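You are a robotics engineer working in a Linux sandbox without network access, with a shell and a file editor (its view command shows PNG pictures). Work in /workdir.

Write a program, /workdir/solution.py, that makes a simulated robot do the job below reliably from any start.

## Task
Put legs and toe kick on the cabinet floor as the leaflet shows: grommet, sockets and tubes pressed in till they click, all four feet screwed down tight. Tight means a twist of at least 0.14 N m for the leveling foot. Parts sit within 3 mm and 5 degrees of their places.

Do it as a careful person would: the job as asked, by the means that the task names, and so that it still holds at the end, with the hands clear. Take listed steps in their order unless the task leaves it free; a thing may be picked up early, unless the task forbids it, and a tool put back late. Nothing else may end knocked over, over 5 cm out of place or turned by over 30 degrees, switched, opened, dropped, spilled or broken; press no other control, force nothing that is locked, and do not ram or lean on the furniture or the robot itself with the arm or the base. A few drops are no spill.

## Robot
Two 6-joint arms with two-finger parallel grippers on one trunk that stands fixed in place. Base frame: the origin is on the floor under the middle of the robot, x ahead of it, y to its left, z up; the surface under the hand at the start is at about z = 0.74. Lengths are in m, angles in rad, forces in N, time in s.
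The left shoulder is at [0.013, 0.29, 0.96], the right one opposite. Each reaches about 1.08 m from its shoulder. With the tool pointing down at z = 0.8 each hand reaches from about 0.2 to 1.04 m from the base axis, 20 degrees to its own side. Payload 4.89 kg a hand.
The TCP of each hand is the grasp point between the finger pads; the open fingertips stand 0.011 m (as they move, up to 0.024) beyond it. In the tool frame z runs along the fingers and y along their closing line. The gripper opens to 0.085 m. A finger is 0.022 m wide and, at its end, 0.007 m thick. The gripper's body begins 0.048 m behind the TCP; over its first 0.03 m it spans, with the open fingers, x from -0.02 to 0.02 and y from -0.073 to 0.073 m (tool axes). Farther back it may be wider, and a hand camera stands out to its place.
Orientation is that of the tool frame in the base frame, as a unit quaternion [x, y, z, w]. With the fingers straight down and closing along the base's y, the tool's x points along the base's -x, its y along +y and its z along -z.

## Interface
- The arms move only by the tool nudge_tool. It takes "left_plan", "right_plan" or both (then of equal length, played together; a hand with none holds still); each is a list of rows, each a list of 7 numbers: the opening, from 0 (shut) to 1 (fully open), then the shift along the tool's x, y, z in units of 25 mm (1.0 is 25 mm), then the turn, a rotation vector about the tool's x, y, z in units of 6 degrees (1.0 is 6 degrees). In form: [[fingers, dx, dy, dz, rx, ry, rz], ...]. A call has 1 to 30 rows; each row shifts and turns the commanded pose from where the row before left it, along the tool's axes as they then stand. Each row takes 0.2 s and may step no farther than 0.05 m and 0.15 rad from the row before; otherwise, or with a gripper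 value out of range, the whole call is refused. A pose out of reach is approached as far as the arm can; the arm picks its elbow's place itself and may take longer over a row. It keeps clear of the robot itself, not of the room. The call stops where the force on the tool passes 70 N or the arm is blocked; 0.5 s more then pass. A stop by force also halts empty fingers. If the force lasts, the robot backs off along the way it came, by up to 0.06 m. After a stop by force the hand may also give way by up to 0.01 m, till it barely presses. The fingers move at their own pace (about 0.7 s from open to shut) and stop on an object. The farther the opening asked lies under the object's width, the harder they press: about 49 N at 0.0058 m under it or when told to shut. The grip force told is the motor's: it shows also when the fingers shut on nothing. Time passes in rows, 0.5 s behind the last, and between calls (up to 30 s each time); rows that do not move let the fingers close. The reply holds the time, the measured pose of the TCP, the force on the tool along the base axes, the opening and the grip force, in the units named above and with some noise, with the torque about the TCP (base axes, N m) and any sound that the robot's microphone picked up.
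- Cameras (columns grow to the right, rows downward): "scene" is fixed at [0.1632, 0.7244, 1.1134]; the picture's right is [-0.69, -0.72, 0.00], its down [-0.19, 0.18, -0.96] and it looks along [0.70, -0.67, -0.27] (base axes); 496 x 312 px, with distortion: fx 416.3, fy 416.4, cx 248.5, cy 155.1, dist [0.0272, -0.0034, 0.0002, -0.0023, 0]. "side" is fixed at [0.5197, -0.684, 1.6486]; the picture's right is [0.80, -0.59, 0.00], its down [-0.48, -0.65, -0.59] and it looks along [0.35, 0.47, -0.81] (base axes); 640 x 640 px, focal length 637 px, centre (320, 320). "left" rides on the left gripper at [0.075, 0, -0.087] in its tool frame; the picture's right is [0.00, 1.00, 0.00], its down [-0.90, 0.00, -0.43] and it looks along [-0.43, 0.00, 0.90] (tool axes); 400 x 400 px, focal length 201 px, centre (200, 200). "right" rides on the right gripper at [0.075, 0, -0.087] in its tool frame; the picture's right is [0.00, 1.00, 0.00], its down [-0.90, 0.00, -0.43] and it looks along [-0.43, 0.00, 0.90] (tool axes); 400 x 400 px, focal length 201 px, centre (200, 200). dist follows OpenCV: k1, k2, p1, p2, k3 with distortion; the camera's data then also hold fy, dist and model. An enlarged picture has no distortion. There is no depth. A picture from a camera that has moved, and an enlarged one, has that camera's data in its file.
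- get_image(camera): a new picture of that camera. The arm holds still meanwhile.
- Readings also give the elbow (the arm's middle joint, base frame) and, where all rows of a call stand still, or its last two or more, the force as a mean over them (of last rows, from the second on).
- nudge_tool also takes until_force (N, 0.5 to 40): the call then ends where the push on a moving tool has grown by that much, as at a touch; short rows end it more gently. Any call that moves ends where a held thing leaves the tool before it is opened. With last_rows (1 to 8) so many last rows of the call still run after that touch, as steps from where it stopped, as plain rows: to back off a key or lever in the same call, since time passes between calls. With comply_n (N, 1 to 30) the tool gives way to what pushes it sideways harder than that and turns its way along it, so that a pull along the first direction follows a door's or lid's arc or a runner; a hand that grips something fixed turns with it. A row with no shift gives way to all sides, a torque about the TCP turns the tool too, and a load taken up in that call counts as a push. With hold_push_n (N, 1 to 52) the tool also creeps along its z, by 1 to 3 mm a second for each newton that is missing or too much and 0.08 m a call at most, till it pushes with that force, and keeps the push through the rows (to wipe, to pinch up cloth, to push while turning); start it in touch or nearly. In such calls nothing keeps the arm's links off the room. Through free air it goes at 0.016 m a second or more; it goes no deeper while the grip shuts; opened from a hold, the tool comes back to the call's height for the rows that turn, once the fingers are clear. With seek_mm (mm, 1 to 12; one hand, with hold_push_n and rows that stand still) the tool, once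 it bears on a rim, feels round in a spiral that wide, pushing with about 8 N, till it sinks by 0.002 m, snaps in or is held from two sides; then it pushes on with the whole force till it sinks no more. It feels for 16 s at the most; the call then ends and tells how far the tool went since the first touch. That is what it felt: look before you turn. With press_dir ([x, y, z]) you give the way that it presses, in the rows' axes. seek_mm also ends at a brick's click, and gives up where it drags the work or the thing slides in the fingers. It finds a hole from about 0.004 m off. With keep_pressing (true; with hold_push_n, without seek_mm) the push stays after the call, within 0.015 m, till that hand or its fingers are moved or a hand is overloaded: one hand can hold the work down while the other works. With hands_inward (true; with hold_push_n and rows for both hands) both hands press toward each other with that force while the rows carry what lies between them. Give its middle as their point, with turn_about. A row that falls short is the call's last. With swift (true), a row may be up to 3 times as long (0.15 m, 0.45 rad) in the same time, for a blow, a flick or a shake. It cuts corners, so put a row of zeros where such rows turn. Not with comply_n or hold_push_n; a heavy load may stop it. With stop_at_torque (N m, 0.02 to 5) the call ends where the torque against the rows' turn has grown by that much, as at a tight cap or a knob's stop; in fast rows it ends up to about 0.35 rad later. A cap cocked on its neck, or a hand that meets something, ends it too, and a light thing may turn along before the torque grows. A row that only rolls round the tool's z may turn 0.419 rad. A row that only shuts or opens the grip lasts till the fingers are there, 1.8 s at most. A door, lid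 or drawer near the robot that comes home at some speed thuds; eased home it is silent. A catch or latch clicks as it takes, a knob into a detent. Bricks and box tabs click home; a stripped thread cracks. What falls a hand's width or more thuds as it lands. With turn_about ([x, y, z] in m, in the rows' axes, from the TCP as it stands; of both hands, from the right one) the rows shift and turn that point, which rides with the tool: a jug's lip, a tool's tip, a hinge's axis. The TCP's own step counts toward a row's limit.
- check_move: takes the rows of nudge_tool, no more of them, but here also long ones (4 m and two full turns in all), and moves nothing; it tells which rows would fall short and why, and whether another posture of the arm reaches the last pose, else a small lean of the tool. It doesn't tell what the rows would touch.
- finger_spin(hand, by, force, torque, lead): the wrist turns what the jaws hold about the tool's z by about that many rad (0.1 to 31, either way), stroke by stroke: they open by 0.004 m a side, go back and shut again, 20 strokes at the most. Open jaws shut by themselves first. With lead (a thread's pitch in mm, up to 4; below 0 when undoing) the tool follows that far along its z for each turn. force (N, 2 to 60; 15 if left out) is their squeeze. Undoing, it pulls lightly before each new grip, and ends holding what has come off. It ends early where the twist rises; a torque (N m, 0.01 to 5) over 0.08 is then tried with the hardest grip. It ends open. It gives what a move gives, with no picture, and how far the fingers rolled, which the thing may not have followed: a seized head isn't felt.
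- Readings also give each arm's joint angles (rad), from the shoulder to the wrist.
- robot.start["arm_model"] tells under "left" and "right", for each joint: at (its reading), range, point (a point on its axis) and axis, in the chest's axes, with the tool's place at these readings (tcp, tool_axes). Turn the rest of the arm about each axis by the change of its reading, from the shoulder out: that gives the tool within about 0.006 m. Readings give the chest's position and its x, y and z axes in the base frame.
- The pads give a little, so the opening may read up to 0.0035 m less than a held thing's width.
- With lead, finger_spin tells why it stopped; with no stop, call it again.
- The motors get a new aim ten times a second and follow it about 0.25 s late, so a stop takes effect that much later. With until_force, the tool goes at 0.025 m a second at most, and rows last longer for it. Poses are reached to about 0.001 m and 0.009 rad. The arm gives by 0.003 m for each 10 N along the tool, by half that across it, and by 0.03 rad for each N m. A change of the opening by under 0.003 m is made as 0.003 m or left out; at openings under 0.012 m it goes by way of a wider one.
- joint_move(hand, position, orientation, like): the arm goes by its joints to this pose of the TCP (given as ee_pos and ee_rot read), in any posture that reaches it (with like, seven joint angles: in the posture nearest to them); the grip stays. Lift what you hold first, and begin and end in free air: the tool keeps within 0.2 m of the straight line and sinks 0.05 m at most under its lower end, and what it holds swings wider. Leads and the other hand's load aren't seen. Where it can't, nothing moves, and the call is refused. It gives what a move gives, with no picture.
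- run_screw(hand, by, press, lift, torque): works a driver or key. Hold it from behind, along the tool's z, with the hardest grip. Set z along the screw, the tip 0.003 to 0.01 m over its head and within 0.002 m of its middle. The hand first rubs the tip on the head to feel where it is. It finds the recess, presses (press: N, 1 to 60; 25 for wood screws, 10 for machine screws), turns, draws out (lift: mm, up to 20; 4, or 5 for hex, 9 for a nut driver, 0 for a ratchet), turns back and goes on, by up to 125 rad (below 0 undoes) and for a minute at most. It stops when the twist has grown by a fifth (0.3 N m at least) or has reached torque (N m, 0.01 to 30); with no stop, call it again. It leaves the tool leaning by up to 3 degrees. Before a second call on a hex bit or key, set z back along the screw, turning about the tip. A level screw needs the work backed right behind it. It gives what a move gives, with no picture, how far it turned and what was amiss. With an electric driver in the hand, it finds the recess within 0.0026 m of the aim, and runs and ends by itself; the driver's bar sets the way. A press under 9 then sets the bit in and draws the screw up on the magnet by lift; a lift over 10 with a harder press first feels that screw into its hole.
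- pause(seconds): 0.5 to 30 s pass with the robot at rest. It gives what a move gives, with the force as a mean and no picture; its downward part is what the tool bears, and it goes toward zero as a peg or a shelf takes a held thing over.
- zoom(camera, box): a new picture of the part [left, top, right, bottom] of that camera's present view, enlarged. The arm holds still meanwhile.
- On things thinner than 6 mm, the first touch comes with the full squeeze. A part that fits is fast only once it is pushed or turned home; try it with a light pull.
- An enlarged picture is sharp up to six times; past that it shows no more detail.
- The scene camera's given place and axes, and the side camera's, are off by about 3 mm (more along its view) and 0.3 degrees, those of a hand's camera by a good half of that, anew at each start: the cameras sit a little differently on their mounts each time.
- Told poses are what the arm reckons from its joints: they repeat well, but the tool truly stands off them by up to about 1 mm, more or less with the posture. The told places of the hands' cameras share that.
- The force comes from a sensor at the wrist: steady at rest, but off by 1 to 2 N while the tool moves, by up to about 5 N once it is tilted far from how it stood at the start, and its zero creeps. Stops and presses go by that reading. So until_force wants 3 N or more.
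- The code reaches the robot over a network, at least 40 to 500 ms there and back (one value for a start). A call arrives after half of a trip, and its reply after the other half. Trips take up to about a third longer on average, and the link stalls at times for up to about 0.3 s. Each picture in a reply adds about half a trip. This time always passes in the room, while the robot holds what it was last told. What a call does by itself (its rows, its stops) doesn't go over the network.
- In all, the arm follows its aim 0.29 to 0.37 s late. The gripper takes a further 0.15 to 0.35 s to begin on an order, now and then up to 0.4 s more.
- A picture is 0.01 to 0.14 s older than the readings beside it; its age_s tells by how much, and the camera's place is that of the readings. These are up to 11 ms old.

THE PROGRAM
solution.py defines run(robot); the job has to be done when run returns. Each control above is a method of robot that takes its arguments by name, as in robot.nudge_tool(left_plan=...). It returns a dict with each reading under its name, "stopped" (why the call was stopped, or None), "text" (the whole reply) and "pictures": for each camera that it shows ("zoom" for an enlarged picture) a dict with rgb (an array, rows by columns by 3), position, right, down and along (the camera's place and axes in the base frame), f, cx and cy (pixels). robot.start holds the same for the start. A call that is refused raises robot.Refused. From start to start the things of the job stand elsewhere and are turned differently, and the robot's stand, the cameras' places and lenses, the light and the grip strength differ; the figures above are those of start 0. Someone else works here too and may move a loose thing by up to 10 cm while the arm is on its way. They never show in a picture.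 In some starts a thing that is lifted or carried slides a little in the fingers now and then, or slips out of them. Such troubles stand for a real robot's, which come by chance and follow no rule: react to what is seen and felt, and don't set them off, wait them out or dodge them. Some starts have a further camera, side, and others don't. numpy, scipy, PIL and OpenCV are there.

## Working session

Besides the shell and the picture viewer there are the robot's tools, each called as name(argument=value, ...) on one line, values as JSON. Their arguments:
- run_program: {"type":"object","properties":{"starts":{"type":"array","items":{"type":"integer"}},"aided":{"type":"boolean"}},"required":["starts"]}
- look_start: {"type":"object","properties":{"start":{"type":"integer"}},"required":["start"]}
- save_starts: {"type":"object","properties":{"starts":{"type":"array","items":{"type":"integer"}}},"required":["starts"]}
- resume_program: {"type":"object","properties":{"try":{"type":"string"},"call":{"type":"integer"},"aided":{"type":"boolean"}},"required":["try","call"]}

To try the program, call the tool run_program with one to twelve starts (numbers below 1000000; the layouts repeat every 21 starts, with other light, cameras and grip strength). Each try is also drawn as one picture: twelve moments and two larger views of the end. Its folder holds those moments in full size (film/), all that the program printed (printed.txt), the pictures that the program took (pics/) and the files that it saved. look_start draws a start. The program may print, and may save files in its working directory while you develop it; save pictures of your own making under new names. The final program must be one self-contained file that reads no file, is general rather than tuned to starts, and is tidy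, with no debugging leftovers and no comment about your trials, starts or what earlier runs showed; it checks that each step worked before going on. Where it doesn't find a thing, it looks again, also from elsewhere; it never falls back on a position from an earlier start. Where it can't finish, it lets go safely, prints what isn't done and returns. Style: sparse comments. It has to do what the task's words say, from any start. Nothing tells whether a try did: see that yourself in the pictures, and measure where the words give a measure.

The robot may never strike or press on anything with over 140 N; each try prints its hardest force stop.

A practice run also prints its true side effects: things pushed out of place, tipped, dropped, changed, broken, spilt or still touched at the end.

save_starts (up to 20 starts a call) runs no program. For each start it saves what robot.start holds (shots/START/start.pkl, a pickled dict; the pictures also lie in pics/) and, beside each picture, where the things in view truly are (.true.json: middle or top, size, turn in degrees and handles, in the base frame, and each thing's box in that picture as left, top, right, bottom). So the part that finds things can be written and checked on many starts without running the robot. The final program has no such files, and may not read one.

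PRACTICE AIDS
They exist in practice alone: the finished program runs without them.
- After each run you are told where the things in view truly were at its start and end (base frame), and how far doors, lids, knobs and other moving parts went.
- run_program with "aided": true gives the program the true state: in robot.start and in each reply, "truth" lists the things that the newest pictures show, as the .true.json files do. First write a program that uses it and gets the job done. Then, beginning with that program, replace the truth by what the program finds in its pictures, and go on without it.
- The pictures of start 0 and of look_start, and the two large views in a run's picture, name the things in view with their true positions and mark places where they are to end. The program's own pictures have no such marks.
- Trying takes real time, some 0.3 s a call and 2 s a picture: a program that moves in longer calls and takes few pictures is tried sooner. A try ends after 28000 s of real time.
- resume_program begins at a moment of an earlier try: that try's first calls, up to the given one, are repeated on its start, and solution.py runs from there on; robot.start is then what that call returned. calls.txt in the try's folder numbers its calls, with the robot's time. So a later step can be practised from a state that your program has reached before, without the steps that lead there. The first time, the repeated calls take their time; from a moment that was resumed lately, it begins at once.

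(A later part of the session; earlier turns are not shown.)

```bash
cd /workdir && ls && wc -l src/*.py && cat mk.sh devwrap.py && cat src/a_kin.py src/b_shapes.py
```

```text
cal.pkl
chk.py
devwrap.py
dv.py
exp1.py
exp2.py
exp3.py
exp4.py
exp5.py
explib.py
lf.pkl
mk.sh
mont.py
o1.txt
o2.txt
old
pics
r1.pkl
r2.pkl
runs
shots
sm.py
solution.py
src
start0
t1.py
t10.py
t11.py
t2.py
t3.py
t4.py
t5.py
t6.py
t7.py
t8.py
t9.py
truth.py
view
vt.py
  164 src/a_kin.py
  159 src/b_shapes.py
  130 src/c_view.py
   71 src/d_panel.py
  202 src/e_find.py
  296 src/f_plan.py
  129 src/g_arm.py
  354 src/h_job.py
 1505 total
#!/bin/sh
# mk.sh final | mk.sh "DROP dict" STOP_AT
cd /workdir
if [ "$1" = final ]; then cat src/*.py > solution.py; else cat src/*.py devwrap.py > solution.py; echo "DROP = ${1:-dict()}; STOP_AT = ${2:-0}" >> solution.py; fi
python3 -c "import solution"; rm -rf __pycache__

# ======== development wrapper ========
import pickle, traceback, time
np.set_printoptions(precision=4, suppress=True, linewidth=200)
DEV = dict(log=[], f=None, job=None, depth=0, t=0)
NAMES = {'pipe grommet': GROMMET, 'leg socket': SOCKET, 'leg tube': TUBE, 'leveling foot': FOOT, 'toe kick board': KICK}
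def dlog(*a):
    DEV['f'].write(f"[{DEV['t']:6.1f} #{DEV['n']}] " + '  ' * DEV['depth'] + ' '.join(str(x) for x in a) + '\n'); DEV['f'].flush()
def mm(v): return (np.asarray(v) * 1000).round(1)
class Spy:
    def __init__(s, r): s.r = r; s.start = r.start; s.Refused = r.Refused; DEV['n'] = 0
    def __getattr__(s, name):
        def call(**k):
            if name == 'nudge_tool' and DEV.get('drop') and 'until_force' not in k:
                for row in k.get('left_plan') or k['right_plan']:
                    DEV['drop'][0] -= 1
                    if -3 < DEV['drop'][0] <= 0: row[0] = DEV['drop'][1]
                if DEV['drop'][0] <= -3: DEV['drop'] = None; dlog('FORCED DROP')
            r = getattr(s.r, name)(**k); DEV['n'] += 1
            DEV['t'] = r.get('time_s', DEV['t'])
            if r.get('truth'): DEV['truth'] = r['truth']
            if name == 'nudge_tool':
                h = 'left' if 'left_plan' in k else 'right'; rows = k[h + '_plan']
                extra = {x: y for x, y in k.items() if not x.endswith('_plan')}
                dlog('.', h[0], len(rows), f"o={rows[0][0]*85:.0f}", extra or '', r[h + '_ee_pos'], 'F', r[h + '_contact_force'], 'M', r[h + '_moment'], 'w', r[h + '_gripper_width'], r[h + '_grasp_force'], ('HEARD ' + str(r['heard'])) if 'heard' in r else '', (r['stopped'] or '')[:110])
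            elif 'heard' in r: dlog('HEARD', r['heard'])
            if name == 'zoom': DEV['pic'] = r['pictures']['zoom']
            return r
        return call
def true_near(shape, p):
    T = [t for t in DEV.get('truth') or [] if NAMES.get(t['name']) is shape]
    if not T: return ''
    t = min(T, key=lambda t: norm(np.array(t['centre']) - p))
    return f"TRUE d={mm(np.array(t['centre']) - p)} yaw={t['yaw']} tilt={t['tilt']}"
def centre_of(shape, T): return carry(T, [0, 0.026, 0.0375] if shape is KICK else shape.middle)
def trace(cls, name, before=None, after=None):
    f = getattr(cls, name)
    def g(self, *a, **k):
        dlog(name.upper(), before(self, *a) if before else ''); DEV['depth'] += 1
        try: r = f(self, *a, **k)
        except Exception as e:
            dlog('!!', type(e).__name__, e); raise
        finally: DEV['depth'] -= 1
        if after: dlog('=', name, after(self, r, *a))
        return r
    setattr(cls, name, g)
def show_things(job): return '\n' + '\n'.join(f"      {t.shape.name} {t.middle.round(4)} axis {t.T[:3,2].round(2)} n={t.sightings} {'fitted' if t.fitted else ''}" for t in job.bench.things)
def show_move(m): return 'None' if m is None else f"{m.arm.side} {m.thing.shape.name} at {m.thing.middle.round(3)} cost {m.cost:.1f} lean {lean_of(m.pick)/DEG:.0f}>{lean_of(m.put)/DEG:.0f} open {m.grasp.opening} to {m.goal[:3,3].round(4)} final={m.final}"
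_look = Arm.look
def look(self):
    v = _look(self); dlog('LOOK', len(DEV['log']))
    p = dict(DEV['pic']); p['rgb'] = cv2.imencode('.png', p['rgb'])[1]
    DEV['log'].append(dict(cam=self.side, pic=p, read={k: x for k, x in self.reading.items() if k not in ('pictures', 'text', 'truth')}, truth=DEV.get('truth'), C=self.correction, n=DEV['n'],
                           load=self.load and self.load.thing.shape.name, hold=self.load and inverse(self.load.grasp.tool), panel=DEV['job'].bench and DEV['job'].bench.panel,
                           things=[(t.shape.name, t.T, t.fitted) for t in DEV['job'].bench.things] if DEV['job'].bench else []))
    return v
Arm.look = look
trace(Job, 'survey', after=lambda j, r: f"panel {j.bench.panel[:3,3]} leaflet {j.bench.fixtures[0][0][:3,3]}" + show_things(j))
trace(Bench, 'plan', after=lambda b, m, *a: show_move(m))
trace(Job, 'confirm', after=lambda j, r, m: f"{'ok' if r is not None else 'REPLAN'} {m.thing.middle.round(4)} {true_near(m.thing.shape, centre_of(m.thing.shape, m.thing.T))} est {np.arccos(m.thing.T[2,2])/DEG:.0f} {j.debug if m.thing.shape is KICK else ''}")
trace(Job, 'screw', after=lambda j, r, f: j.debug)
trace(Job, 'search', after=lambda j, r, *a: ' | '.join(f'{t.middle.round(3)} {np.arccos(t.T[2,2])/DEG:.0f} {true_near(t.shape, centre_of(t.shape, t.T))}' for t in j.bench.loose(j.to_do[0][0])))
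trace(Job, 'lower_in', before=lambda j, a, put, e: f"put {put[:3,3].round(4)}", after=lambda j, r, a, put, e: f"{r[0]} off {mm(a.tool[:3,3]-put[:3,3])}")
trace(Job, 'insert', after=lambda j, r, m: f"clicked={m.arm.clicked}")
for n in ('pick_up', 'put_down', 'back_off', 'press_home', 'inspect'):
    if hasattr(Job, n): trace(Job, n)
trace(Arm, 'press')
trace(Job, 'find_toe_kick', after=lambda j, r, *a: f"{find_kick.debug} {true_near(KICK, centre_of(KICK, r.T))} est {np.arccos(r.T[2,2])/DEG:.0f}")
_straight = Arm.straight
def straight(self, goal, step=0.02):
    if self.load and step == 0.01:
        name = self.load.thing.shape.name; key = (name, len(DEV['job'].to_do))
        if key not in DEV['dropped'] and DEV['rng'].random() < DROP.get(name, 0):
            DEV['drop'] = [int(DEV['rng'].integers(3, 22)), (self.load.grasp.width + 0.006) / 0.085]
        DEV['dropped'].add(key)
    return _straight(self, goal, step)
Arm.straight = straight
_let_go = Arm.let_go
def let_go(self, o): DEV['drop'] = None; _let_go(self, o)
Arm.let_go = let_go
_fit_part = Job.fit_part
def fit_part(self, shape, hole):
    if len(self.to_do) <= STOP_AT: raise SystemError('stop')
    try: return _fit_part(self, shape, hole)
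    finally: dlog('DONE' , shape.name, hole)
Job.fit_part = fit_part
_init = Job.__init__
def init(self, robot): DEV['job'] = self; _init(self, robot)
Job.__init__ = init
_run = run
def run(robot):
    DEV['f'] = open('trace.txt', 'w'); DEV['dropped'] = set(); DEV['rng'] = np.random.default_rng(int(robot.start['pictures']['scene']['rgb'].sum()))
    try: _run(Spy(robot))
    except Exception as e:
        dlog(traceback.format_exc()); print('CRASH', repr(e))
    print('left to do', len(DEV['job'].to_do), 'time', DEV['t'], 'cpu', round(time.process_time()))
    pickle.dump(dict(log=DEV['log'], model=robot.start['arm_model'], chest=robot.start['chest position']), open('log.pkl', 'wb'))
"""Fits the grommet, sockets, tubes, toe kick and feet to the cabinet floor, using the hand cameras."""
import contextlib
import functools
import itertools
from collections import namedtuple

import cv2
import numpy as np
from scipy import ndimage
from scipy.optimize import least_squares
from scipy.spatial.distance import cdist
from scipy.spatial.transform import Rotation

X, Y, Z = np.eye(3)
DEG = np.pi / 180
TABLE = 0.74
FULL_OPEN = 0.085
GIVE = 0.00055  # m that the arm yields for each N of downward push
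TOOL_DOWN = np.diag([-1.0, 1.0, -1.0])


class Trouble(Exception):
    """A step did not work; it may be tried again."""


# ---------------------------------------------------------------- geometry

def norm(v):
    return float(np.linalg.norm(v))


def unit(v):
    return v / np.maximum(np.linalg.norm(v, axis=-1, keepdims=True), 1e-12)


def cross(a, b):
    return np.array([a[1] * b[2] - a[2] * b[1], a[2] * b[0] - a[0] * b[2], a[0] * b[1] - a[1] * b[0]])


def turn(rotvec):
    return cv2.Rodrigues(np.asarray(rotvec, float))[0]


def rotvec(R):
    return Rotation.from_matrix(R).as_rotvec()


def pose(p, R=None):
    T = np.eye(4)
    T[:3, 3] = p
    if R is not None:
        T[:3, :3] = R
    return T


def poses(places, rotations):
    frames = np.tile(np.eye(4), (len(places), 1, 1))
    frames[:, :3, 3], frames[:, :3, :3] = places, rotations.as_matrix()
    return frames


def inverse(T):
    return pose(-T[:3, :3].T @ T[:3, 3], T[:3, :3].T)


def carry(T, points):
    return np.asarray(points) @ T[:3, :3].T + T[:3, 3]


def carry_each(frames, points):
    return points @ frames[:, :3, :3].transpose(0, 2, 1) + frames[:, None, :3, 3]


def shifted(T, by):
    return pose(T[:3, 3] + by, T[:3, :3])


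def turned_about(T, point, by):
    R = turn(by)
    return pose(point + R @ (T[:3, 3] - point), R @ T[:3, :3])


def gap(A, B):
    return norm(A[:3, 3] - B[:3, 3]), norm(rotvec(A[:3, :3].T @ B[:3, :3]))


def aimed(yaw, lean=0.0):
    """Tool axes pointing down, leant toward the heading yaw."""
    return turn(Z * yaw) @ turn(-Y * lean) @ TOOL_DOWN


def standing(p, axis):
    """A frame at p with z along axis and y level."""
    y = cross(Z, axis)
    y = unit(y) if norm(y) > 1e-6 else Y
    return pose(p, np.column_stack([cross(y, axis), y, axis]))


def between(A, B, step=0.04, swing=0.13):
    shift, angle = gap(A, B)
    n = int(max(1, np.ceil(shift / step), np.ceil(angle / swing)))
    w = rotvec(A[:3, :3].T @ B[:3, :3])
    return [pose(A[:3, 3] + (B[:3, 3] - A[:3, 3]) * k / n, A[:3, :3] @ turn(w * k / n)) for k in range(1, n + 1)]


class Kinematics:
    """Closed-form model of one arm, in its elbow-up, wrist-out posture. The left arm mirrors the right."""

    def __init__(self, model, chest):
        point, axis = np.array(model["point"]), np.array(model["axis"])
        self.mirror = np.array([1, -np.sign(point[0][1]), 1])
        self.base = point[0] + chest
        self.upper = norm(cross(point[3] - point[1], axis[1]))
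        self.fore = norm(cross(point[4] - point[3], axis[1]))
        self.offset = abs((point[5] - point[0]) @ axis[1])
        self.wrist = abs((point[6] - point[5]) @ axis[5])
        self.tool = abs((model["tcp"] - point[5]) @ axis[6])
        self.low, self.high = np.delete(model["range"], 2, axis=0).T + [[0.08], [-0.08]]
        self.low[2], self.low[4], self.high[4] = 0.2, 0.4, np.pi - 0.4

    def solve(self, T):
        x, z = T[:3, 0] * self.mirror, T[:3, 2] * self.mirror
        w = (T[:3, 3] - self.base) * self.mirror - self.tool * z
        q1 = np.arctan2(w[1], w[0]) - np.arcsin(min(1, self.offset / np.hypot(w[0], w[1])))
        out, side = np.array([np.cos(q1), np.sin(q1), 0]), np.array([-np.sin(q1), np.cos(q1), 0])
        u = unit(cross(z, side))
        r, h = (w - self.wrist * u) @ out, w[2] - self.wrist * u[2]
        bend = (r * r + h * h - self.upper ** 2 - self.fore ** 2) / (2 * self.upper * self.fore)
        if abs(bend) > 1:
            return None
        q3 = np.arccos(bend)
        q2 = np.arctan2(r, h) - np.arctan2(self.fore * np.sin(q3), self.upper + self.fore * bend)
        q = np.array([q1, q2, q3, q2 + q3 + np.arctan2(u[2], u @ out), np.arccos(np.clip(z @ side, -1, 1)),
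                      np.arctan2(x @ cross(u, z), -x @ u)])
        return q if np.all((q > self.low) & (q < self.high)) else None

    def within_reach(self, T):
        """The pose, drawn toward the shoulder as far as need be; None if that is no help."""
        inward = unit((self.base - T[:3, 3]) * [1, 1, 0])
        nearer = (shifted(T, by * inward) for by in np.arange(0, 0.3, 0.01))
        return next((U for U in nearer if self.solve(U) is not None), None)

    def chain(self, q):
        out, side = np.array([np.cos(q[0]), np.sin(q[0]), 0]), np.array([-np.sin(q[0]), np.cos(q[0]), 0])
        elbow = self.upper * (np.sin(q[1]) * out + np.cos(q[1]) * Z)
        first = elbow + self.fore * (np.sin(q[1] + q[2]) * out + np.cos(q[1] + q[2]) * Z)
        pitch = q[3] - q[1] - q[2]
        u = np.cos(pitch) * out + np.sin(pitch) * Z
        second = first + self.offset * side
        z = np.cos(q[4]) * side + np.sin(q[4]) * cross(side, u)
        x = np.sin(q[5]) * cross(u, z) - np.cos(q[5]) * u
        joints = np.array([elbow, first, second, second + self.wrist * u]) * self.mirror + self.base
        return joints, x * self.mirror, z * self.mirror

    def forward(self, q):
        joints, x, z = self.chain(q)
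        return pose(joints[3] + self.tool * z, np.column_stack([x, cross(z, x), z]))

    def balls(self, q):
        elbow, first, second, third = self.chain(q)[0]
        fore = first + np.linspace(0.1, 1, 8)[:, None] * (elbow - first)
        across = first + np.linspace(-0.25, 1, 5)[:, None] * (second - first)
        along = second + np.array([[-0.15], [0.4], [1.0]]) * (third - second)
        return np.vstack([fore, across, along]), np.r_[np.full(6, 0.045), 0.06, 0.065, np.full(8, 0.047)]


# ---------------------------------------------------------------- the parts and the hand

def circle(centre, radius, count=48):
    a = np.linspace(0, 2 * np.pi, count, endpoint=False)
    out = np.column_stack([np.cos(a), np.sin(a), 0 * a])
    return centre + radius * out, np.cross(Z, out)


def line(a, b, spacing=0.003):
    points = np.linspace(a, b, max(4, int(norm(b - a) / spacing)))[1:-1]
    return points, np.tile(unit(b - a), (len(points), 1))


def corners(*spans):
    return np.stack(np.meshgrid(*spans, indexing="ij"), axis=-1).reshape(-1, len(spans)).astype(float)


def block(centre, half, radius=0.0):
    """A box whose upright edges are grown outward by radius."""
    return pose(centre), np.array(half, float), radius


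class Round:
    """A turned part. Its frame has z up as it is fitted; its measures are given in mm and degrees."""

    def __init__(self, name, tone, rests, profile, rims, drums, width, grip_at, lowest, steepest, seat, entry):
        self.name, self.tone, self.steepest = name, tone, steepest * DEG
        self.rests = [turn(Y * tilt * DEG) for tilt in rests]
        self.profile, self.rims, drums = (np.array(sizes) / 1000 for sizes in (profile, rims, drums))
        self.width, self.grip_at, self.lowest, self.seat, self.entry = np.array([width, grip_at, lowest, seat, entry]) / 1000
        self.radius, self.height = self.profile.max(axis=0)
        self.middle = Z * self.height / 2
        widest = drums[drums[:, 0].argmax()]
        self.brim, self.brim_width = widest[1:].mean(), 2 * widest[0]
        self.section = np.zeros((400, 120), np.uint8)
        cv2.fillPoly(self.section, [np.round((self.profile * 4000 + [-0.5, 3.5]) * 16).astype(np.int32)], 1, shift=4)
        self.blocks = [block(Z * (low + high) / 2, Z * (high - low) / 2, r) for r, low, high in drums]
        self.hull = np.vstack([circle(Z * h, r, 12)[0] for r, low, high in drums
                               for h in np.linspace(low, high, 2 + int((high - low) / 0.02))])

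    def inside(self, p):
        column = np.minimum(np.hypot(p[..., 0], p[..., 1]) * 4000, 119).astype(int)
        return self.section[np.clip(p[..., 2] * 4000 + 4, 0, 399).astype(int), column] > 0

    def edges(self, eye):
        found = [circle(Z * h, r) for r, h in self.rims]
        for (r0, h0), (r1, h1) in zip(self.profile, self.profile[1:]):
            if r0 == r1 and h1 - h0 > 0.008 and norm(eye[:2]) > r0:
                for side in (-1, 1):
                    a = np.arctan2(eye[1], eye[0]) + side * np.arccos(r0 / norm(eye[:2]))
                    foot = r0 * np.array([np.cos(a), np.sin(a), 0])
                    found.append(line(foot + Z * h0, foot + Z * h1, 0.002))
        points, tangents = map(np.vstack, zip(*found))
        return points, tangents, np.full(len(points), self.tone)


class Kick:
    """The toe kick. Its frame lies under the board's middle, with y toward the rings."""
    name, tone = "toe kick", 1
    length, width, height = 0.32, 0.016, 0.075
    rings = np.array([[-0.115, 0.039, 0.0375], [0.115, 0.039, 0.0375]])
    bore, rim, ring_half = 0.0168, 0.0215, 0.006
    middle, entry = Z * height / 2, 0.061
    rests = [turn(X * roll * DEG) for roll in (0, 180, 90)]
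    vertices = corners((-length / 2, length / 2), (-width / 2, width / 2), (0, height))
    hull = np.vstack([corners(np.linspace(-0.16, 0.16, 17), (-0.008, 0.008), (0, 0.035, 0.075)),
                      circle(rings[0], rim, 12)[0], circle(rings[1], rim, 12)[0]])
    blocks = [block(middle, vertices[-1] - middle), block(rings[0], Z * ring_half, rim), block(rings[1], Z * ring_half, rim)]

    def inside(self, p):
        x, y, z = np.moveaxis(np.abs(p - self.middle), -1, 0)
        r = np.hypot(x - self.rings[1, 0], p[..., 1] - self.rings[1, 1])
        board = (x < self.length / 2) & (y < self.width / 2) & (z < self.height / 2)
        stem = (np.abs(x - self.rings[1, 0]) < 0.009) & (p[..., 1] > 0) & (y < self.rings[1, 1])
        return board | ((r > self.bore) & ((r < self.rim) | stem) & (z < self.ring_half))

    def edges(self, eye):
        board = [line(a, b, 0.008 if a[0] != b[0] else 0.004)
                 for a, b in itertools.combinations(self.vertices, 2) if np.count_nonzero(a - b) == 1]
        rings = [circle(p + Z * h, r, 36) for p in self.rings for r in (self.bore, self.rim)
                 for h in (-self.ring_half, self.ring_half)]
        points, tangents = map(np.vstack, zip(*board, *rings))
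        return points, tangents, np.where(points[:, 1] > self.width, -1, 1)


class Hole:
    tone, middle = -1, np.zeros(3)

    def __init__(self, radius):
        self.radius = radius

    def inside(self, p):
        return (np.hypot(p[..., 0], p[..., 1]) < self.radius) & (np.abs(p[..., 2]) < 0.0015)

    def edges(self, eye):
        return *circle(np.zeros(3), self.radius), np.full(48, self.tone)


GROMMET = Round("grommet", tone=1, rests=(0, 180, 90),
                profile=[(15.7, 0), (18, 0), (19.6, 2), (19.6, 12), (25, 12), (25, 22), (17.7, 22), (15.7, 20)],
                rims=[(15.7, 0), (18, 0), (19.6, 2), (25, 12), (25, 22), (15.7, 20)],
                drums=[(19.6, 0, 12), (25, 12, 22)],
                width=50, grip_at=19, lowest=13.5, steepest=15, seat=-12, entry=12)
SOCKET = Round("socket", tone=-1, rests=(0, 180, 105),
               profile=[(0, 0), (15, 0), (17.1, 2.2), (17.1, 12), (27, 12), (27, 17), (21, 17), (21, 39), (17.3, 39),
                        (15.3, 37), (15.3, 17), (0, 17)],
               rims=[(15, 0), (17.1, 2.2), (27, 12), (27, 17), (21, 39), (15.3, 37)],
               drums=[(17.1, 0, 12), (27, 12, 17), (21, 17, 39)],
               width=42, grip_at=32, lowest=19, steepest=45, seat=-12, entry=12)
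TUBE = Round("tube", tone=0, rests=(90, 0, 180),
             profile=[(11, 0), (14, 0), (15, 1.5), (15, 57), (13, 61), (13, 86), (12, 88), (10, 88)],
             rims=[(11, 0), (14.5, 0.5), (15, 57), (12.5, 87.5), (10, 88)],
             drums=[(15, 0, 58), (13, 58, 88)],
             width=30, grip_at=44, lowest=28, steepest=55, seat=5, entry=22)
FOOT = Round("foot", tone=-1, rests=(0, 180, 76),
             profile=[(14, 2), (16, 0), (20, 0), (20, 24), (26, 24), (26, 36), (0, 36), (0, 24), (14, 24)],
             rims=[(14, 2), (20, 0), (26, 24), (26, 36)],
             drums=[(20, 0, 24), (27, 24, 36)],
             width=54, grip_at=30, lowest=12, steepest=50, seat=81, entry=12)
KICK = Kick()

PANEL_THICKNESS = 0.018
PANEL_MIDDLE, PANEL_HALF = np.array([-0.01, 0, -0.009]), np.array([0.12, 0.16, 0.009])
LEAFLET_HALF, LEAFLET_LEAN = np.array([0.004, 0.21, 0.15]), 29 * DEG
THREAD_PITCH, THREAD_TURNS = 0.003, 3
HOLES = np.array([[0, 0, 0], [0.065, 0.115, 0], [0.065, -0.115, 0], [-0.065, 0.115, 0], [-0.065, -0.115, 0]])
HOLE_SHAPES = [Hole(0.020)] + [Hole(0.0175)] * 4
CAMERA_MOUNT = pose([0.075, 0, -0.087], np.column_stack([Y, unit(-0.9026 * X - 0.4305 * Z),
                                                          unit(0.9026 * Z - 0.4305 * X)]))


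def fingertip(opening):
    """How far the fingertips stand beyond the TCP."""
    return np.sqrt(0.0571 ** 2 - (opening / 2 - 0.0049) ** 2) - 0.032


def hand_blocks(opening):
    """Convex pieces that cover the gripper as its camera sees it."""
    y, tip = opening / 2, fingertip(opening)
    finger = corners((-0.012, 0.012), (y - 0.0005, y + 0.015), (tip - 0.04, tip + 0.001))
    links = np.vstack([corners((-0.02, 0.02), (y + 0.001, y + 0.03), [tip - 0.04]),
                       corners((-0.02, 0.02), (0.006, 0.075), [-0.07])])
    palm = corners((-0.02, 0.022), (-0.03, 0.03), (-0.085, -0.048))
    return [finger, links, finger * [1, -1, 1], links * [1, -1, 1], palm]


@functools.cache
def hand_balls(opening):
    """The hand as balls, for keeping it clear of things."""
    y, tip = opening / 2, fingertip(opening)
    side = np.vstack([corners((-0.008, 0, 0.008), (y + 0.002, y + 0.005), tip - np.array([0.003, 0.012, 0.024]), [0.003]),
                      corners([0], [y + 0.006], tip - np.array([0.018, 0.03]), [0.011]),
                      [[0, y + 0.016, tip - 0.052, 0.022], [0, y / 2 + 0.033, -0.066, 0.024], [0, 0.02, -0.07, 0.024]]])
    body = [[0, 0, -z, 0.043] for z in (0.1, 0.13, 0.165, 0.2)] + [[0, 0, -0.28, 0.047]]
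    fittings = [[0.08, 0, -0.096, 0.024], [0.055, 0, -0.112, 0.012], [-0.043, 0, -0.108, 0.028]]
    balls = np.vstack([side, side * [1, -1, 1, 1], body, fittings])
    return balls[:, :3], balls[:, 3]
```

```bash
cd /workdir && cat src/c_view.py src/d_panel.py
```

```text
# ---------------------------------------------------------------- seeing

def sample(image, uv):
    flat = np.float32(uv).reshape(-1, uv.shape[-2], 2)
    values = cv2.remap(image, flat, None, cv2.INTER_LINEAR, borderMode=cv2.BORDER_REPLICATE)
    return values.reshape(uv.shape[:-1] + image.shape[2:])


def ramp(values, zero, one):
    return np.clip((values - zero) / (one - zero), 0, 1).astype(np.float32)


class View:
    """One picture of a hand camera."""

    def __init__(self, picture, tcp, opening, correction):
        axes = np.column_stack([picture["right"], picture["down"], picture["along"]])
        self.tool = pose(tcp, turn(rotvec(axes)) @ CAMERA_MOUNT[:3, :3].T)
        self.f, self.centre = picture["f"], np.array([picture["cx"], picture["cy"]]) - 0.5
        self.correct(correction)
        self.rgb = np.float32(picture["rgb"])
        soft = cv2.GaussianBlur(self.rgb, (0, 0), 0.7) + 4
        self.light, self.tint = np.log(soft.mean(axis=2)), np.log(soft[..., 2] / soft[..., 0])
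        self.free = np.zeros(self.light.shape, np.float32)
        self.free[2:-2, 2:-2] = 1
        for block in hand_blocks(opening):
            self.blank(self.free, carry(self.tool, block), 3)
        self.slopes = {}

    def correct(self, correction):
        self.T = self.tool @ CAMERA_MOUNT @ correction
        self.eye = self.T[:3, 3]

    def project(self, points):
        p = (points - self.eye) @ self.T[:3, :3]
        return self.centre + self.f * p[..., :2] / np.maximum(p[..., 2:], 0.005)

    def on_level(self, uv, z):
        rays = np.concatenate([(uv - self.centre) / self.f, np.ones(uv.shape[:-1] + (1,))], axis=-1) @ self.T[:3, :3].T
        return self.eye + rays * (z - self.eye[2]) / np.minimum(rays[..., 2:], -0.05)

    def blank(self, image, points, rim=1):
        hull = cv2.convexHull(np.clip(self.project(points), -3000, 3000).round().astype(np.int32))
        cv2.fillConvexPoly(image, hull, 0)
        cv2.polylines(image, [hull], True, 0, rim)

    def unscreened(self, screens):
        """A mask of the pixels that show neither the hand nor any of the screens."""
        mask = self.free.copy()
        for points in screens:
            self.blank(mask, points, 5)
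        return mask

    def shown(self, points):
        return float(sample(self.free, self.project(points)).mean())

    def slope(self, blur):
        """Gradients of brightness and tint, scaled so that a step reads as its height."""
        if blur not in self.slopes:
            layers = []
            for image, sigma in ((self.rgb.mean(axis=2), blur), (self.tint, np.hypot(blur, 1))):
                soft = cv2.GaussianBlur(image, (0, 0), sigma) * (2.5 * np.hypot(sigma, 0.7))
                layers += np.gradient(soft)[::-1]
            self.slopes[blur] = np.dstack(layers).astype(np.float32)
        return self.slopes[blur]


class Outline:
    """The edges of a shape that a view shows, scored against the picture for small moves of the shape."""

    def __init__(self, shape, T, view):
        self.view = view
        eye = carry(inverse(T), view.eye)
        points, tangents, tones = shape.edges(eye)
        sight = unit(eye - points)
        across = unit(np.cross(sight, tangents))
        march = np.r_[-0.06:-0.01:0.003, -0.01:0.012:0.001, 0.012:0.09:0.003]
        hits = [shape.inside((points + s * across)[:, None] + march[:, None] * sight[:, None]) for s in (-5e-4, 5e-4)]
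        hidden = np.logical_and(*[h[:, march > 0.0025].any(axis=1) for h in hits])
        outward = hits[0].any(axis=1).astype(int) - hits[1].any(axis=1)
        across[outward < 0] *= -1
        self.points, self.outer, self.tones = carry(T, points[~hidden]), outward[~hidden] != 0, tones[~hidden]
        self.normals = unit(view.project(carry(T, (points + 1e-3 * across)[~hidden])) - view.project(self.points))
        self.scale = view.f / ((carry(T, shape.middle) - view.eye) @ view.T[:3, 2])
        self.seen = sample(view.free, view.project(self.points)) > 0.99

    def moved(self, moves, which):
        return self.view.project(carry_each(moves, self.points[which]))

    def strengths(self, moves, blur):
        g, n = sample(self.view.slope(blur), self.moved(moves, self.seen)), self.normals[self.seen]
        step, tint = (g[..., :2] * n).sum(axis=-1), (g[..., 2:] * n).sum(axis=-1)
        outer, tones = self.outer[self.seen], self.tones[self.seen]
        step = np.where(outer & (tones < 0), np.maximum(step, 0), np.abs(step))
        step = np.where(outer & (tones >= 0), 0.4 * step + 200 * np.maximum(-tint, 0), step)
        return np.log1p(step / 15) * np.where(outer, 1, 0.7)

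    def contrasts(self, moves, image):
        """How much more of the image there is just inside the silhouette than just outside it."""
        which = self.seen & self.outer
        if which.sum() < 12:
            return np.zeros((len(moves), 1))
        uv, step = self.moved(moves, which), self.normals[which] * max(1.5, 0.003 * self.scale)
        inner = 0.6 * sample(image, uv - step) + 0.4 * sample(image, uv - 2 * step)
        return inner - sample(image, uv + step)


def small_moves(pivot, shifts, turns, counts):
    """A grid of rigid moves; shifts and turns are vectors that give each freedom's reach."""
    grid = corners(*[np.linspace(-1, 1, count) for count in counts])
    rotations = Rotation.from_rotvec(grid[:, len(shifts):] @ np.reshape(turns, (-1, 3)))
    return poses(pivot + grid[:, :len(shifts)] @ np.array(shifts), rotations) @ pose(-pivot)


def fit(shape, T, view, shifts, turns=(), finest=0.0001):
    """Moves a shape onto the picture's edges. Gives its pose and the mean strength of its edges there."""
    shifts, turns = np.array(shifts, float), np.array(turns, float)
    while True:
        outline = Outline(shape, T, view)
        if outline.seen.sum() < 15:
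            return T, 0.0
        step = norm(shifts[0]) / 4
        moves = small_moves(carry(T, shape.middle), shifts, turns, [9] * (len(shifts) + len(turns)))
        scores = outline.strengths(moves, max(0.7, round(0.6 * step * outline.scale))).mean(axis=1)
        T = moves[scores.argmax()] @ T
        if step <= finest:
            return T, float(scores.max())
        shifts, turns = shifts * 0.4, turns * 0.4


def peaks(score, least, apart):
    found = np.argwhere((score > least) & (score == ndimage.maximum_filter(score, apart)))
    return found[np.argsort(-score[tuple(found.T)])]


def bench_grid(z, cell=0.002):
    return corners(np.arange(0.45, 1.3, cell), np.arange(-0.8, 0.8, cell), [z]).reshape(-1, round(1.6 / cell), 3)


def disc_mean(image, inner, outer):
    r = np.hypot(*np.mgrid[-outer:outer + 1, -outer:outer + 1])
    kernel = np.float32((r >= inner) & (r <= outer))
    return cv2.filter2D(image, -1, kernel / kernel.sum())


def find_panel(view):
    """The panel's frame, from its five holes and its blue tape: on the centre hole, x away from the front."""
    grid = bench_grid(TABLE + PANEL_THICKNESS)
    uv = view.project(grid)
    light = sample(view.light, uv)
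    darkness = (disc_mean(light, 12, 15) - disc_mean(light, 0, 7)) * (disc_mean(sample(view.free, uv), 0, 8) > 0.9)
    spots = peaks(darkness, 0.2, 15)[:40]
    spots = grid[tuple(spots.T)]
    best, panel = 0, None
    for centre, corner in itertools.permutations(spots, 2):
        if abs(norm(corner - centre) - norm(HOLES[1])) > 0.006:
            continue
        for hole in HOLES[1:]:
            T = pose(centre, turn(Z * (np.arctan2(*(corner - centre)[1::-1]) - np.arctan2(hole[1], hole[0]))))
            misses = np.linalg.norm(carry(T, HOLES)[:, None] - spots, axis=2).min(axis=1)
            tape, bare = [sample(view.tint, view.project(carry(T, corners([x], np.linspace(-0.04, 0.04, 9), [0])))).mean()
                          for x in (-0.116, -0.07)]
            score = ramp(misses, 0.014, 0.004).sum()
            if tape - bare > 0.4 and score > max(best, 3.4):
                best, panel = score, T
    return panel


def hole_sightings(view, panel):
    """Which holes a view shows whole, and where."""
    for hole, shape in zip(HOLES, HOLE_SHAPES):
        T = panel @ pose(hole)
        if view.shown(carry(T, circle(Z * 0, shape.radius + 0.006, 16)[0])) > 0.99:
            T, score = fit(shape, T, view, [0.008 * X, 0.008 * Y])
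            if score > 0.8:
                yield hole, view.project(T[:3, 3])


def calibrate(views, panel):
    """Solves for the camera's true seat on its mount and the panel's place together."""
    sightings = [(view, *s) for view in views for s in hole_sightings(view, panel)]
    if len(sightings) < 12:
        raise Trouble("too few holes were seen to calibrate the camera")

    def unpack(v):
        return pose(v[:3], turn(v[3:6])), pose(panel[:3, 3] + v[6:9], turn(v[9:]) @ panel[:3, :3])

    def residuals(v):
        correction, T = unpack(v)
        for view in views:
            view.correct(correction)
        misses = [(view.project(carry(T, hole)) - uv) / 0.3 for view, hole, uv in sightings]
        return np.r_[np.ravel(misses), v / [0.002, 0.002, 0.003, 0.004, 0.004, 0.004, 1, 1, 0.0007, 0.002, 0.002, 1]]

    solved = least_squares(residuals, np.zeros(12), loss="soft_l1", f_scale=2, x_scale=0.001)
    if np.median(np.abs(residuals(solved.x))) > 2.5:
        raise Trouble("the pictures of the panel disagree")
    calibrate.debug = (len(sightings), solved.fun[:-12].std()*0.3)
    return unpack(solved.x)
```

```bash
cd /workdir && cat src/e_find.py
```

```text
def over_panel(panel, points, margin=0.0):
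    return np.all(np.abs(carry(inverse(panel), points) - PANEL_MIDDLE)[..., :2] < PANEL_HALF[:2] + margin, axis=-1)


def within_range(points):
    """Whether points lie low over the bench and near enough for a hand to get there."""
    x, y, z = np.moveaxis(points, -1, 0)
    return (np.hypot(x, np.abs(y) - 0.29) < 1.15) & (np.abs(z - TABLE - 0.06) < 0.06)


def against_wood(view, panel):
    """How much lighter and how much bluer than the bench each pixel is."""
    uv = corners(np.arange(5, 400, 6), np.arange(5, 400, 6))
    ground = view.on_level(uv, TABLE)
    usable = (sample(view.free, uv) > 0.99) & over_panel(panel, ground, [0.1, 0.45])
    on_panel = over_panel(panel, ground)[usable]
    tint = view.tint - np.median(sample(view.tint, uv)[usable] + 0.18 * on_panel)
    light = view.light - np.median(sample(view.light, uv)[usable] - 0.12 * on_panel)
    return light, tint


def paints(view, panel):
    """Maps of how well each pixel matches dark (-1), grey (0) and white (1) plastic."""
    light, tint = against_wood(view, panel)
    plain = ramp(tint, 0.07, 0.17) * ramp(tint, 0.75, 0.55)
    return {-1: np.maximum(plain * ramp(light, -0.22, -0.5), ramp(light, -0.85, -1.2)),
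            0: plain * ramp(light, -1.2, -0.9) * ramp(light, 0.55, 0.3),
            1: plain * ramp(light, -0.2, 0.05)}


def resting(shape, rest, where, yaw):
    """A part lying in one of its rests, its middle over a point of the ground."""
    T = pose(where, turn(Z * yaw) @ shape.rests[rest])
    return shifted(T, -(T[:3, :3] @ shape.middle) * [1, 1, 0] - Z * (shape.hull @ T[2, :3]).min())


def upright(T):
    return abs(T[2, 2]) > 0.97


def spot_round(shape, rest, where, view, paint):
    """The best fit of a turned part near a point, as (merit, pose)."""
    tries = []
    for yaw in [0] if upright(resting(shape, rest, where, 0)) else np.arange(8) * np.pi / 4:
        T = resting(shape, rest, where, yaw)
        turns = [] if upright(T) else [0.35 * Z]
        moves = small_moves(where, [0.021 * X, 0.021 * Y], turns, [11, 11, 5][:2 + len(turns)])
        scores = Outline(shape, T, view).contrasts(moves, paint).mean(axis=1)
        tries.append((scores.max(), moves[scores.argmax()] @ T))
    score, T = max(tries, key=lambda t: t[0])
    if score < 0.35:
        return 0, T
    starts = [T] if upright(T) else [T, turned_about(T, carry(T, shape.middle), np.pi * Z)]
    fits = [fit(shape, T, view, [0.006 * X, 0.006 * Y], [] if upright(T) else [0.16 * Z], 0.00025) for T in starts]
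    return max(((merit(shape, T, view, paint, strength), T) for T, strength in fits), key=lambda t: t[0])


def merit(shape, T, view, paint, strength):
    """How well a fitted part explains the picture: its colour all round, its edges, and an open or shut end."""
    outline = Outline(shape, T, view)
    contrasts = outline.contrasts(np.eye(4)[None], paint)
    if outline.seen.mean() < 0.6 or contrasts.mean() < 0.4:
        return 0
    score = (contrasts.mean() + np.percentile(contrasts, 25)) / 2 + strength
    facing = unit(view.eye - T[:3, 3]) @ T[:3, 2]
    if shape.tone < 0 and abs(facing) > 0.5:
        height = shape.height * (facing > 0)
        rim, core = [sample(view.light, view.project(carry(T, circle(Z * height, r, 24)[0])))
                     for r in (0.0185 if facing > 0 else 0.014, 0.011 if facing > 0 else 0.007)]
        hollow = ramp(np.median(np.abs(rim - core)), 0.05, 0.25)
        score -= abs(hollow - (not shape.inside(Z * abs(height - 0.003))))
    return score


def find_rounds(view, panel, screens, wanted, tumbled):
    """The turned parts in a view, as (shape, pose). wanted tells which points of the bench to search."""
    paint = paints(view, panel)
    grid = bench_grid(TABLE + 0.02)
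    uv = view.project(grid)
    seen = sample(view.unscreened(screens), uv) * (np.linalg.norm(grid - view.eye, axis=2) < 0.55)
    plastic = sample(np.maximum.reduce(list(paint.values())), uv) * seen
    blobs = cv2.GaussianBlur(plastic, (0, 0), 7) - 0.8 * disc_mean(plastic, 25, 30)
    found = []
    for i, j in peaks(blobs * seen, 0.22, 13)[:25]:
        where = grid[i, j] * [1, 1, 0] + Z * (panel[2, 3] if over_panel(panel, grid[i, j]) else TABLE)
        if not wanted(where):
            continue
        for shape in (GROMMET, SOCKET, TUBE, FOOT):
            if sample(paint[shape.tone], uv[i - min(i, 8):i + 9, j - min(j, 8):j + 9]).mean() > 0.2:
                for rest in range(len(shape.rests) if tumbled else 1):
                    score, T = spot_round(shape, rest, where, view, paint[shape.tone])
                    found.append((score - 0.04 * (rest > 0), shape, T))
    find_rounds.debug = found
    kept = []
    for score, shape, T in sorted(found, key=lambda f: -f[0]):
        if score > 1.15 and not any(overlap(shape, T, *other[:2]) for other in kept):
            kept.append((shape, T, score))
    return kept


def overlap(shape, T, other, U):
    core = [carry(frame, np.linspace(0.25, 0.75, 5)[:, None] * 2 * s.middle) for s, frame in ((shape, T), (other, U))]
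    return np.linalg.norm(core[0][:, None] - core[1], axis=2).min() < 0.024


class Evidence:
    """One map for each of several views, to be read at points of the room; hidden pixels count for little."""

    def __init__(self, views, maps, screens):
        self.views, self.layers = views, []
        for view, image in zip(views, maps):
            seen = view.unscreened(screens)
            self.layers.append(cv2.GaussianBlur(np.dstack([image * seen, seen]), (0, 0), 1))

    def at(self, points):
        total = sum(sample(layer, view.project(points)) for view, layer in zip(self.views, self.layers))
        return (total[..., 0] + 0.1) / (total[..., 1] + 0.3)


def evolve(score, frames, reach):
    """The best pose that random steps of shrinking size lead to from the given ones, as (score, pose)."""
    rng = np.random.default_rng(0)
    for size in np.geomspace(1, 0.05, 16):
        best = frames[np.argsort(-score(frames))[:15]]
        parents = np.repeat(best, 600 // len(best), axis=0)
        spread = size * np.array(reach) * rng.normal(size=(len(parents), 6)) * (rng.random((len(parents), 6)) < 0.6)
        frames = np.vstack([best, parents @ poses(spread[:, :3], Rotation.from_rotvec(spread[:, 3:]))])
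    scores = score(frames)
    return float(scores.max()), frames[scores.argmax()]


def settle(shape, T, views, reach):
    """Moves a shape freely onto its edges in several views. Gives their mean strength and its pose."""
    outlines, middle = [Outline(shape, T, view) for view in views], T @ pose(shape.middle)
    outlines = [outline for outline in outlines if outline.seen.sum() > 15]
    if not outlines:
        return 0.0, T

    def score(frames):
        return np.hstack([outline.strengths(frames @ inverse(middle), 1) for outline in outlines]).mean(axis=1)

    strength, middle = evolve(score, middle[None], reach)
    return strength, middle @ pose(-shape.middle)


def find_kick(views, panel, screens):
    """The toe kick in any attitude, from its pale board and dark rings in several views, as (merit, pose)."""
    pales, darks = [], []
    for view in views:
        light, tint = against_wood(view, panel)
        thin = ramp(light - ndimage.grey_closing(light, 21), -0.15, -0.5)
        pales.append(ramp(tint, 0.02, 0.14) * ramp(tint, 0.75, 0.55) * ramp(light, -0.7, -0.3))
        darks.append(np.maximum.reduce([thin, ramp(light, -0.5, -0.9), 0.4 * pales[-1]]))
    pale, dark = Evidence(views, pales, screens), Evidence(views, darks, screens)
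    board = corners(np.linspace(-0.158, 0.158, 7), (-0.006, 0.006), (-0.0355, 0, 0.0355))
    beyond = corners((-0.167, 0.167), (-0.004, 0.004), (-0.03, 0, 0.03))
    rings = np.vstack([circle(ring - KICK.middle, 0.019, 10)[0] for ring in KICK.rings])

    def likeness(frames):
        on_board, past_ends, on_rings = (evidence.at(carry_each(frames, points)).mean(axis=1)
                                         for evidence, points in ((pale, board), (pale, beyond), (dark, rings)))
        return (on_board - 0.5 * past_ends + 0.6 * on_rings) * within_range(frames[:, :3, 3])

    grid = np.vstack([bench_grid(TABLE + height, 0.008) for height in (0.01, 0.025, 0.04, 0.055, 0.07, 0.09)])
    paleness = pale.at(grid)
    weights = (np.float64(ramp(paleness - cv2.blur(paleness, (21, 21)), 0, 1)) ** 6 * within_range(grid)).ravel() + 1e-12
    rng, found = np.random.default_rng(0), []
    for roll in np.arange(8) * np.pi / 4:
        places = rng.choice(grid.reshape(-1, 3), 8000, p=weights / weights.sum())
        angles = rng.uniform(-1, 1, places.shape) * [np.pi / 2, 0.15, 0.4] + [0, 0, roll]
        found.append(evolve(likeness, poses(places, Rotation.from_euler("ZYX", angles)), [0.01, 0.01, 0.01, 0.15, 0.07, 0.07]))
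    merits = []
    for score, T in sorted(found, key=lambda f: -f[0])[:4]:
        T = T @ pose(-KICK.middle)
        for _ in range(2):
            strength, T = settle(KICK, T, views, [0.002, 0.002, 0.002, 0.04, 0.01, 0.01])
        merits.append((score + strength, T))
    find_kick.debug = sorted([round(f[0], 2) for f in found])[::-1], [round(m[0], 2) for m in merits]
    return max(merits, key=lambda m: m[0])


def find_leaflet(views, panel):
    """The frame of the leaflet's lower edge: x away from the panel, y along the edge."""
    grid = bench_grid(TABLE, 0.004)
    whites, weights = 0, 1e-6
    for view in views:
        uv = view.project(grid)
        weight = sample(view.free, uv) / np.linalg.norm(grid - view.eye, axis=2) ** 2
        paint = paints(view, panel)
        whites, weights = whites + weight * sample(np.maximum(paint[0], paint[1]), uv), weights + weight
    white = np.float32(whites / weights)
    offsets = corners(np.arange(-60, 61), np.arange(-60, 61), [0]).reshape(121, 121, 3) * 0.004
    behind = over_panel(panel, grid - 0.23 * panel[:3, 0], [0, 0.1])
    tries = []
    for yaw in np.arange(-45, 46, 1.5) * DEG:
        x, y, _ = np.moveaxis(offsets @ turn(Z * yaw), -1, 0)
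        kernel = np.float32(np.sign(x) * ramp(np.abs(x), 0.012, 0.008) * (np.abs(y) < LEAFLET_HALF[1]))
        score = cv2.filter2D(white, -1, kernel * 2 / np.abs(kernel).sum()) * behind
        tries.append((score.max(), pose(grid.reshape(-1, 3)[score.argmax()], turn(Z * yaw))))
    return max(tries, key=lambda t: t[0])
```

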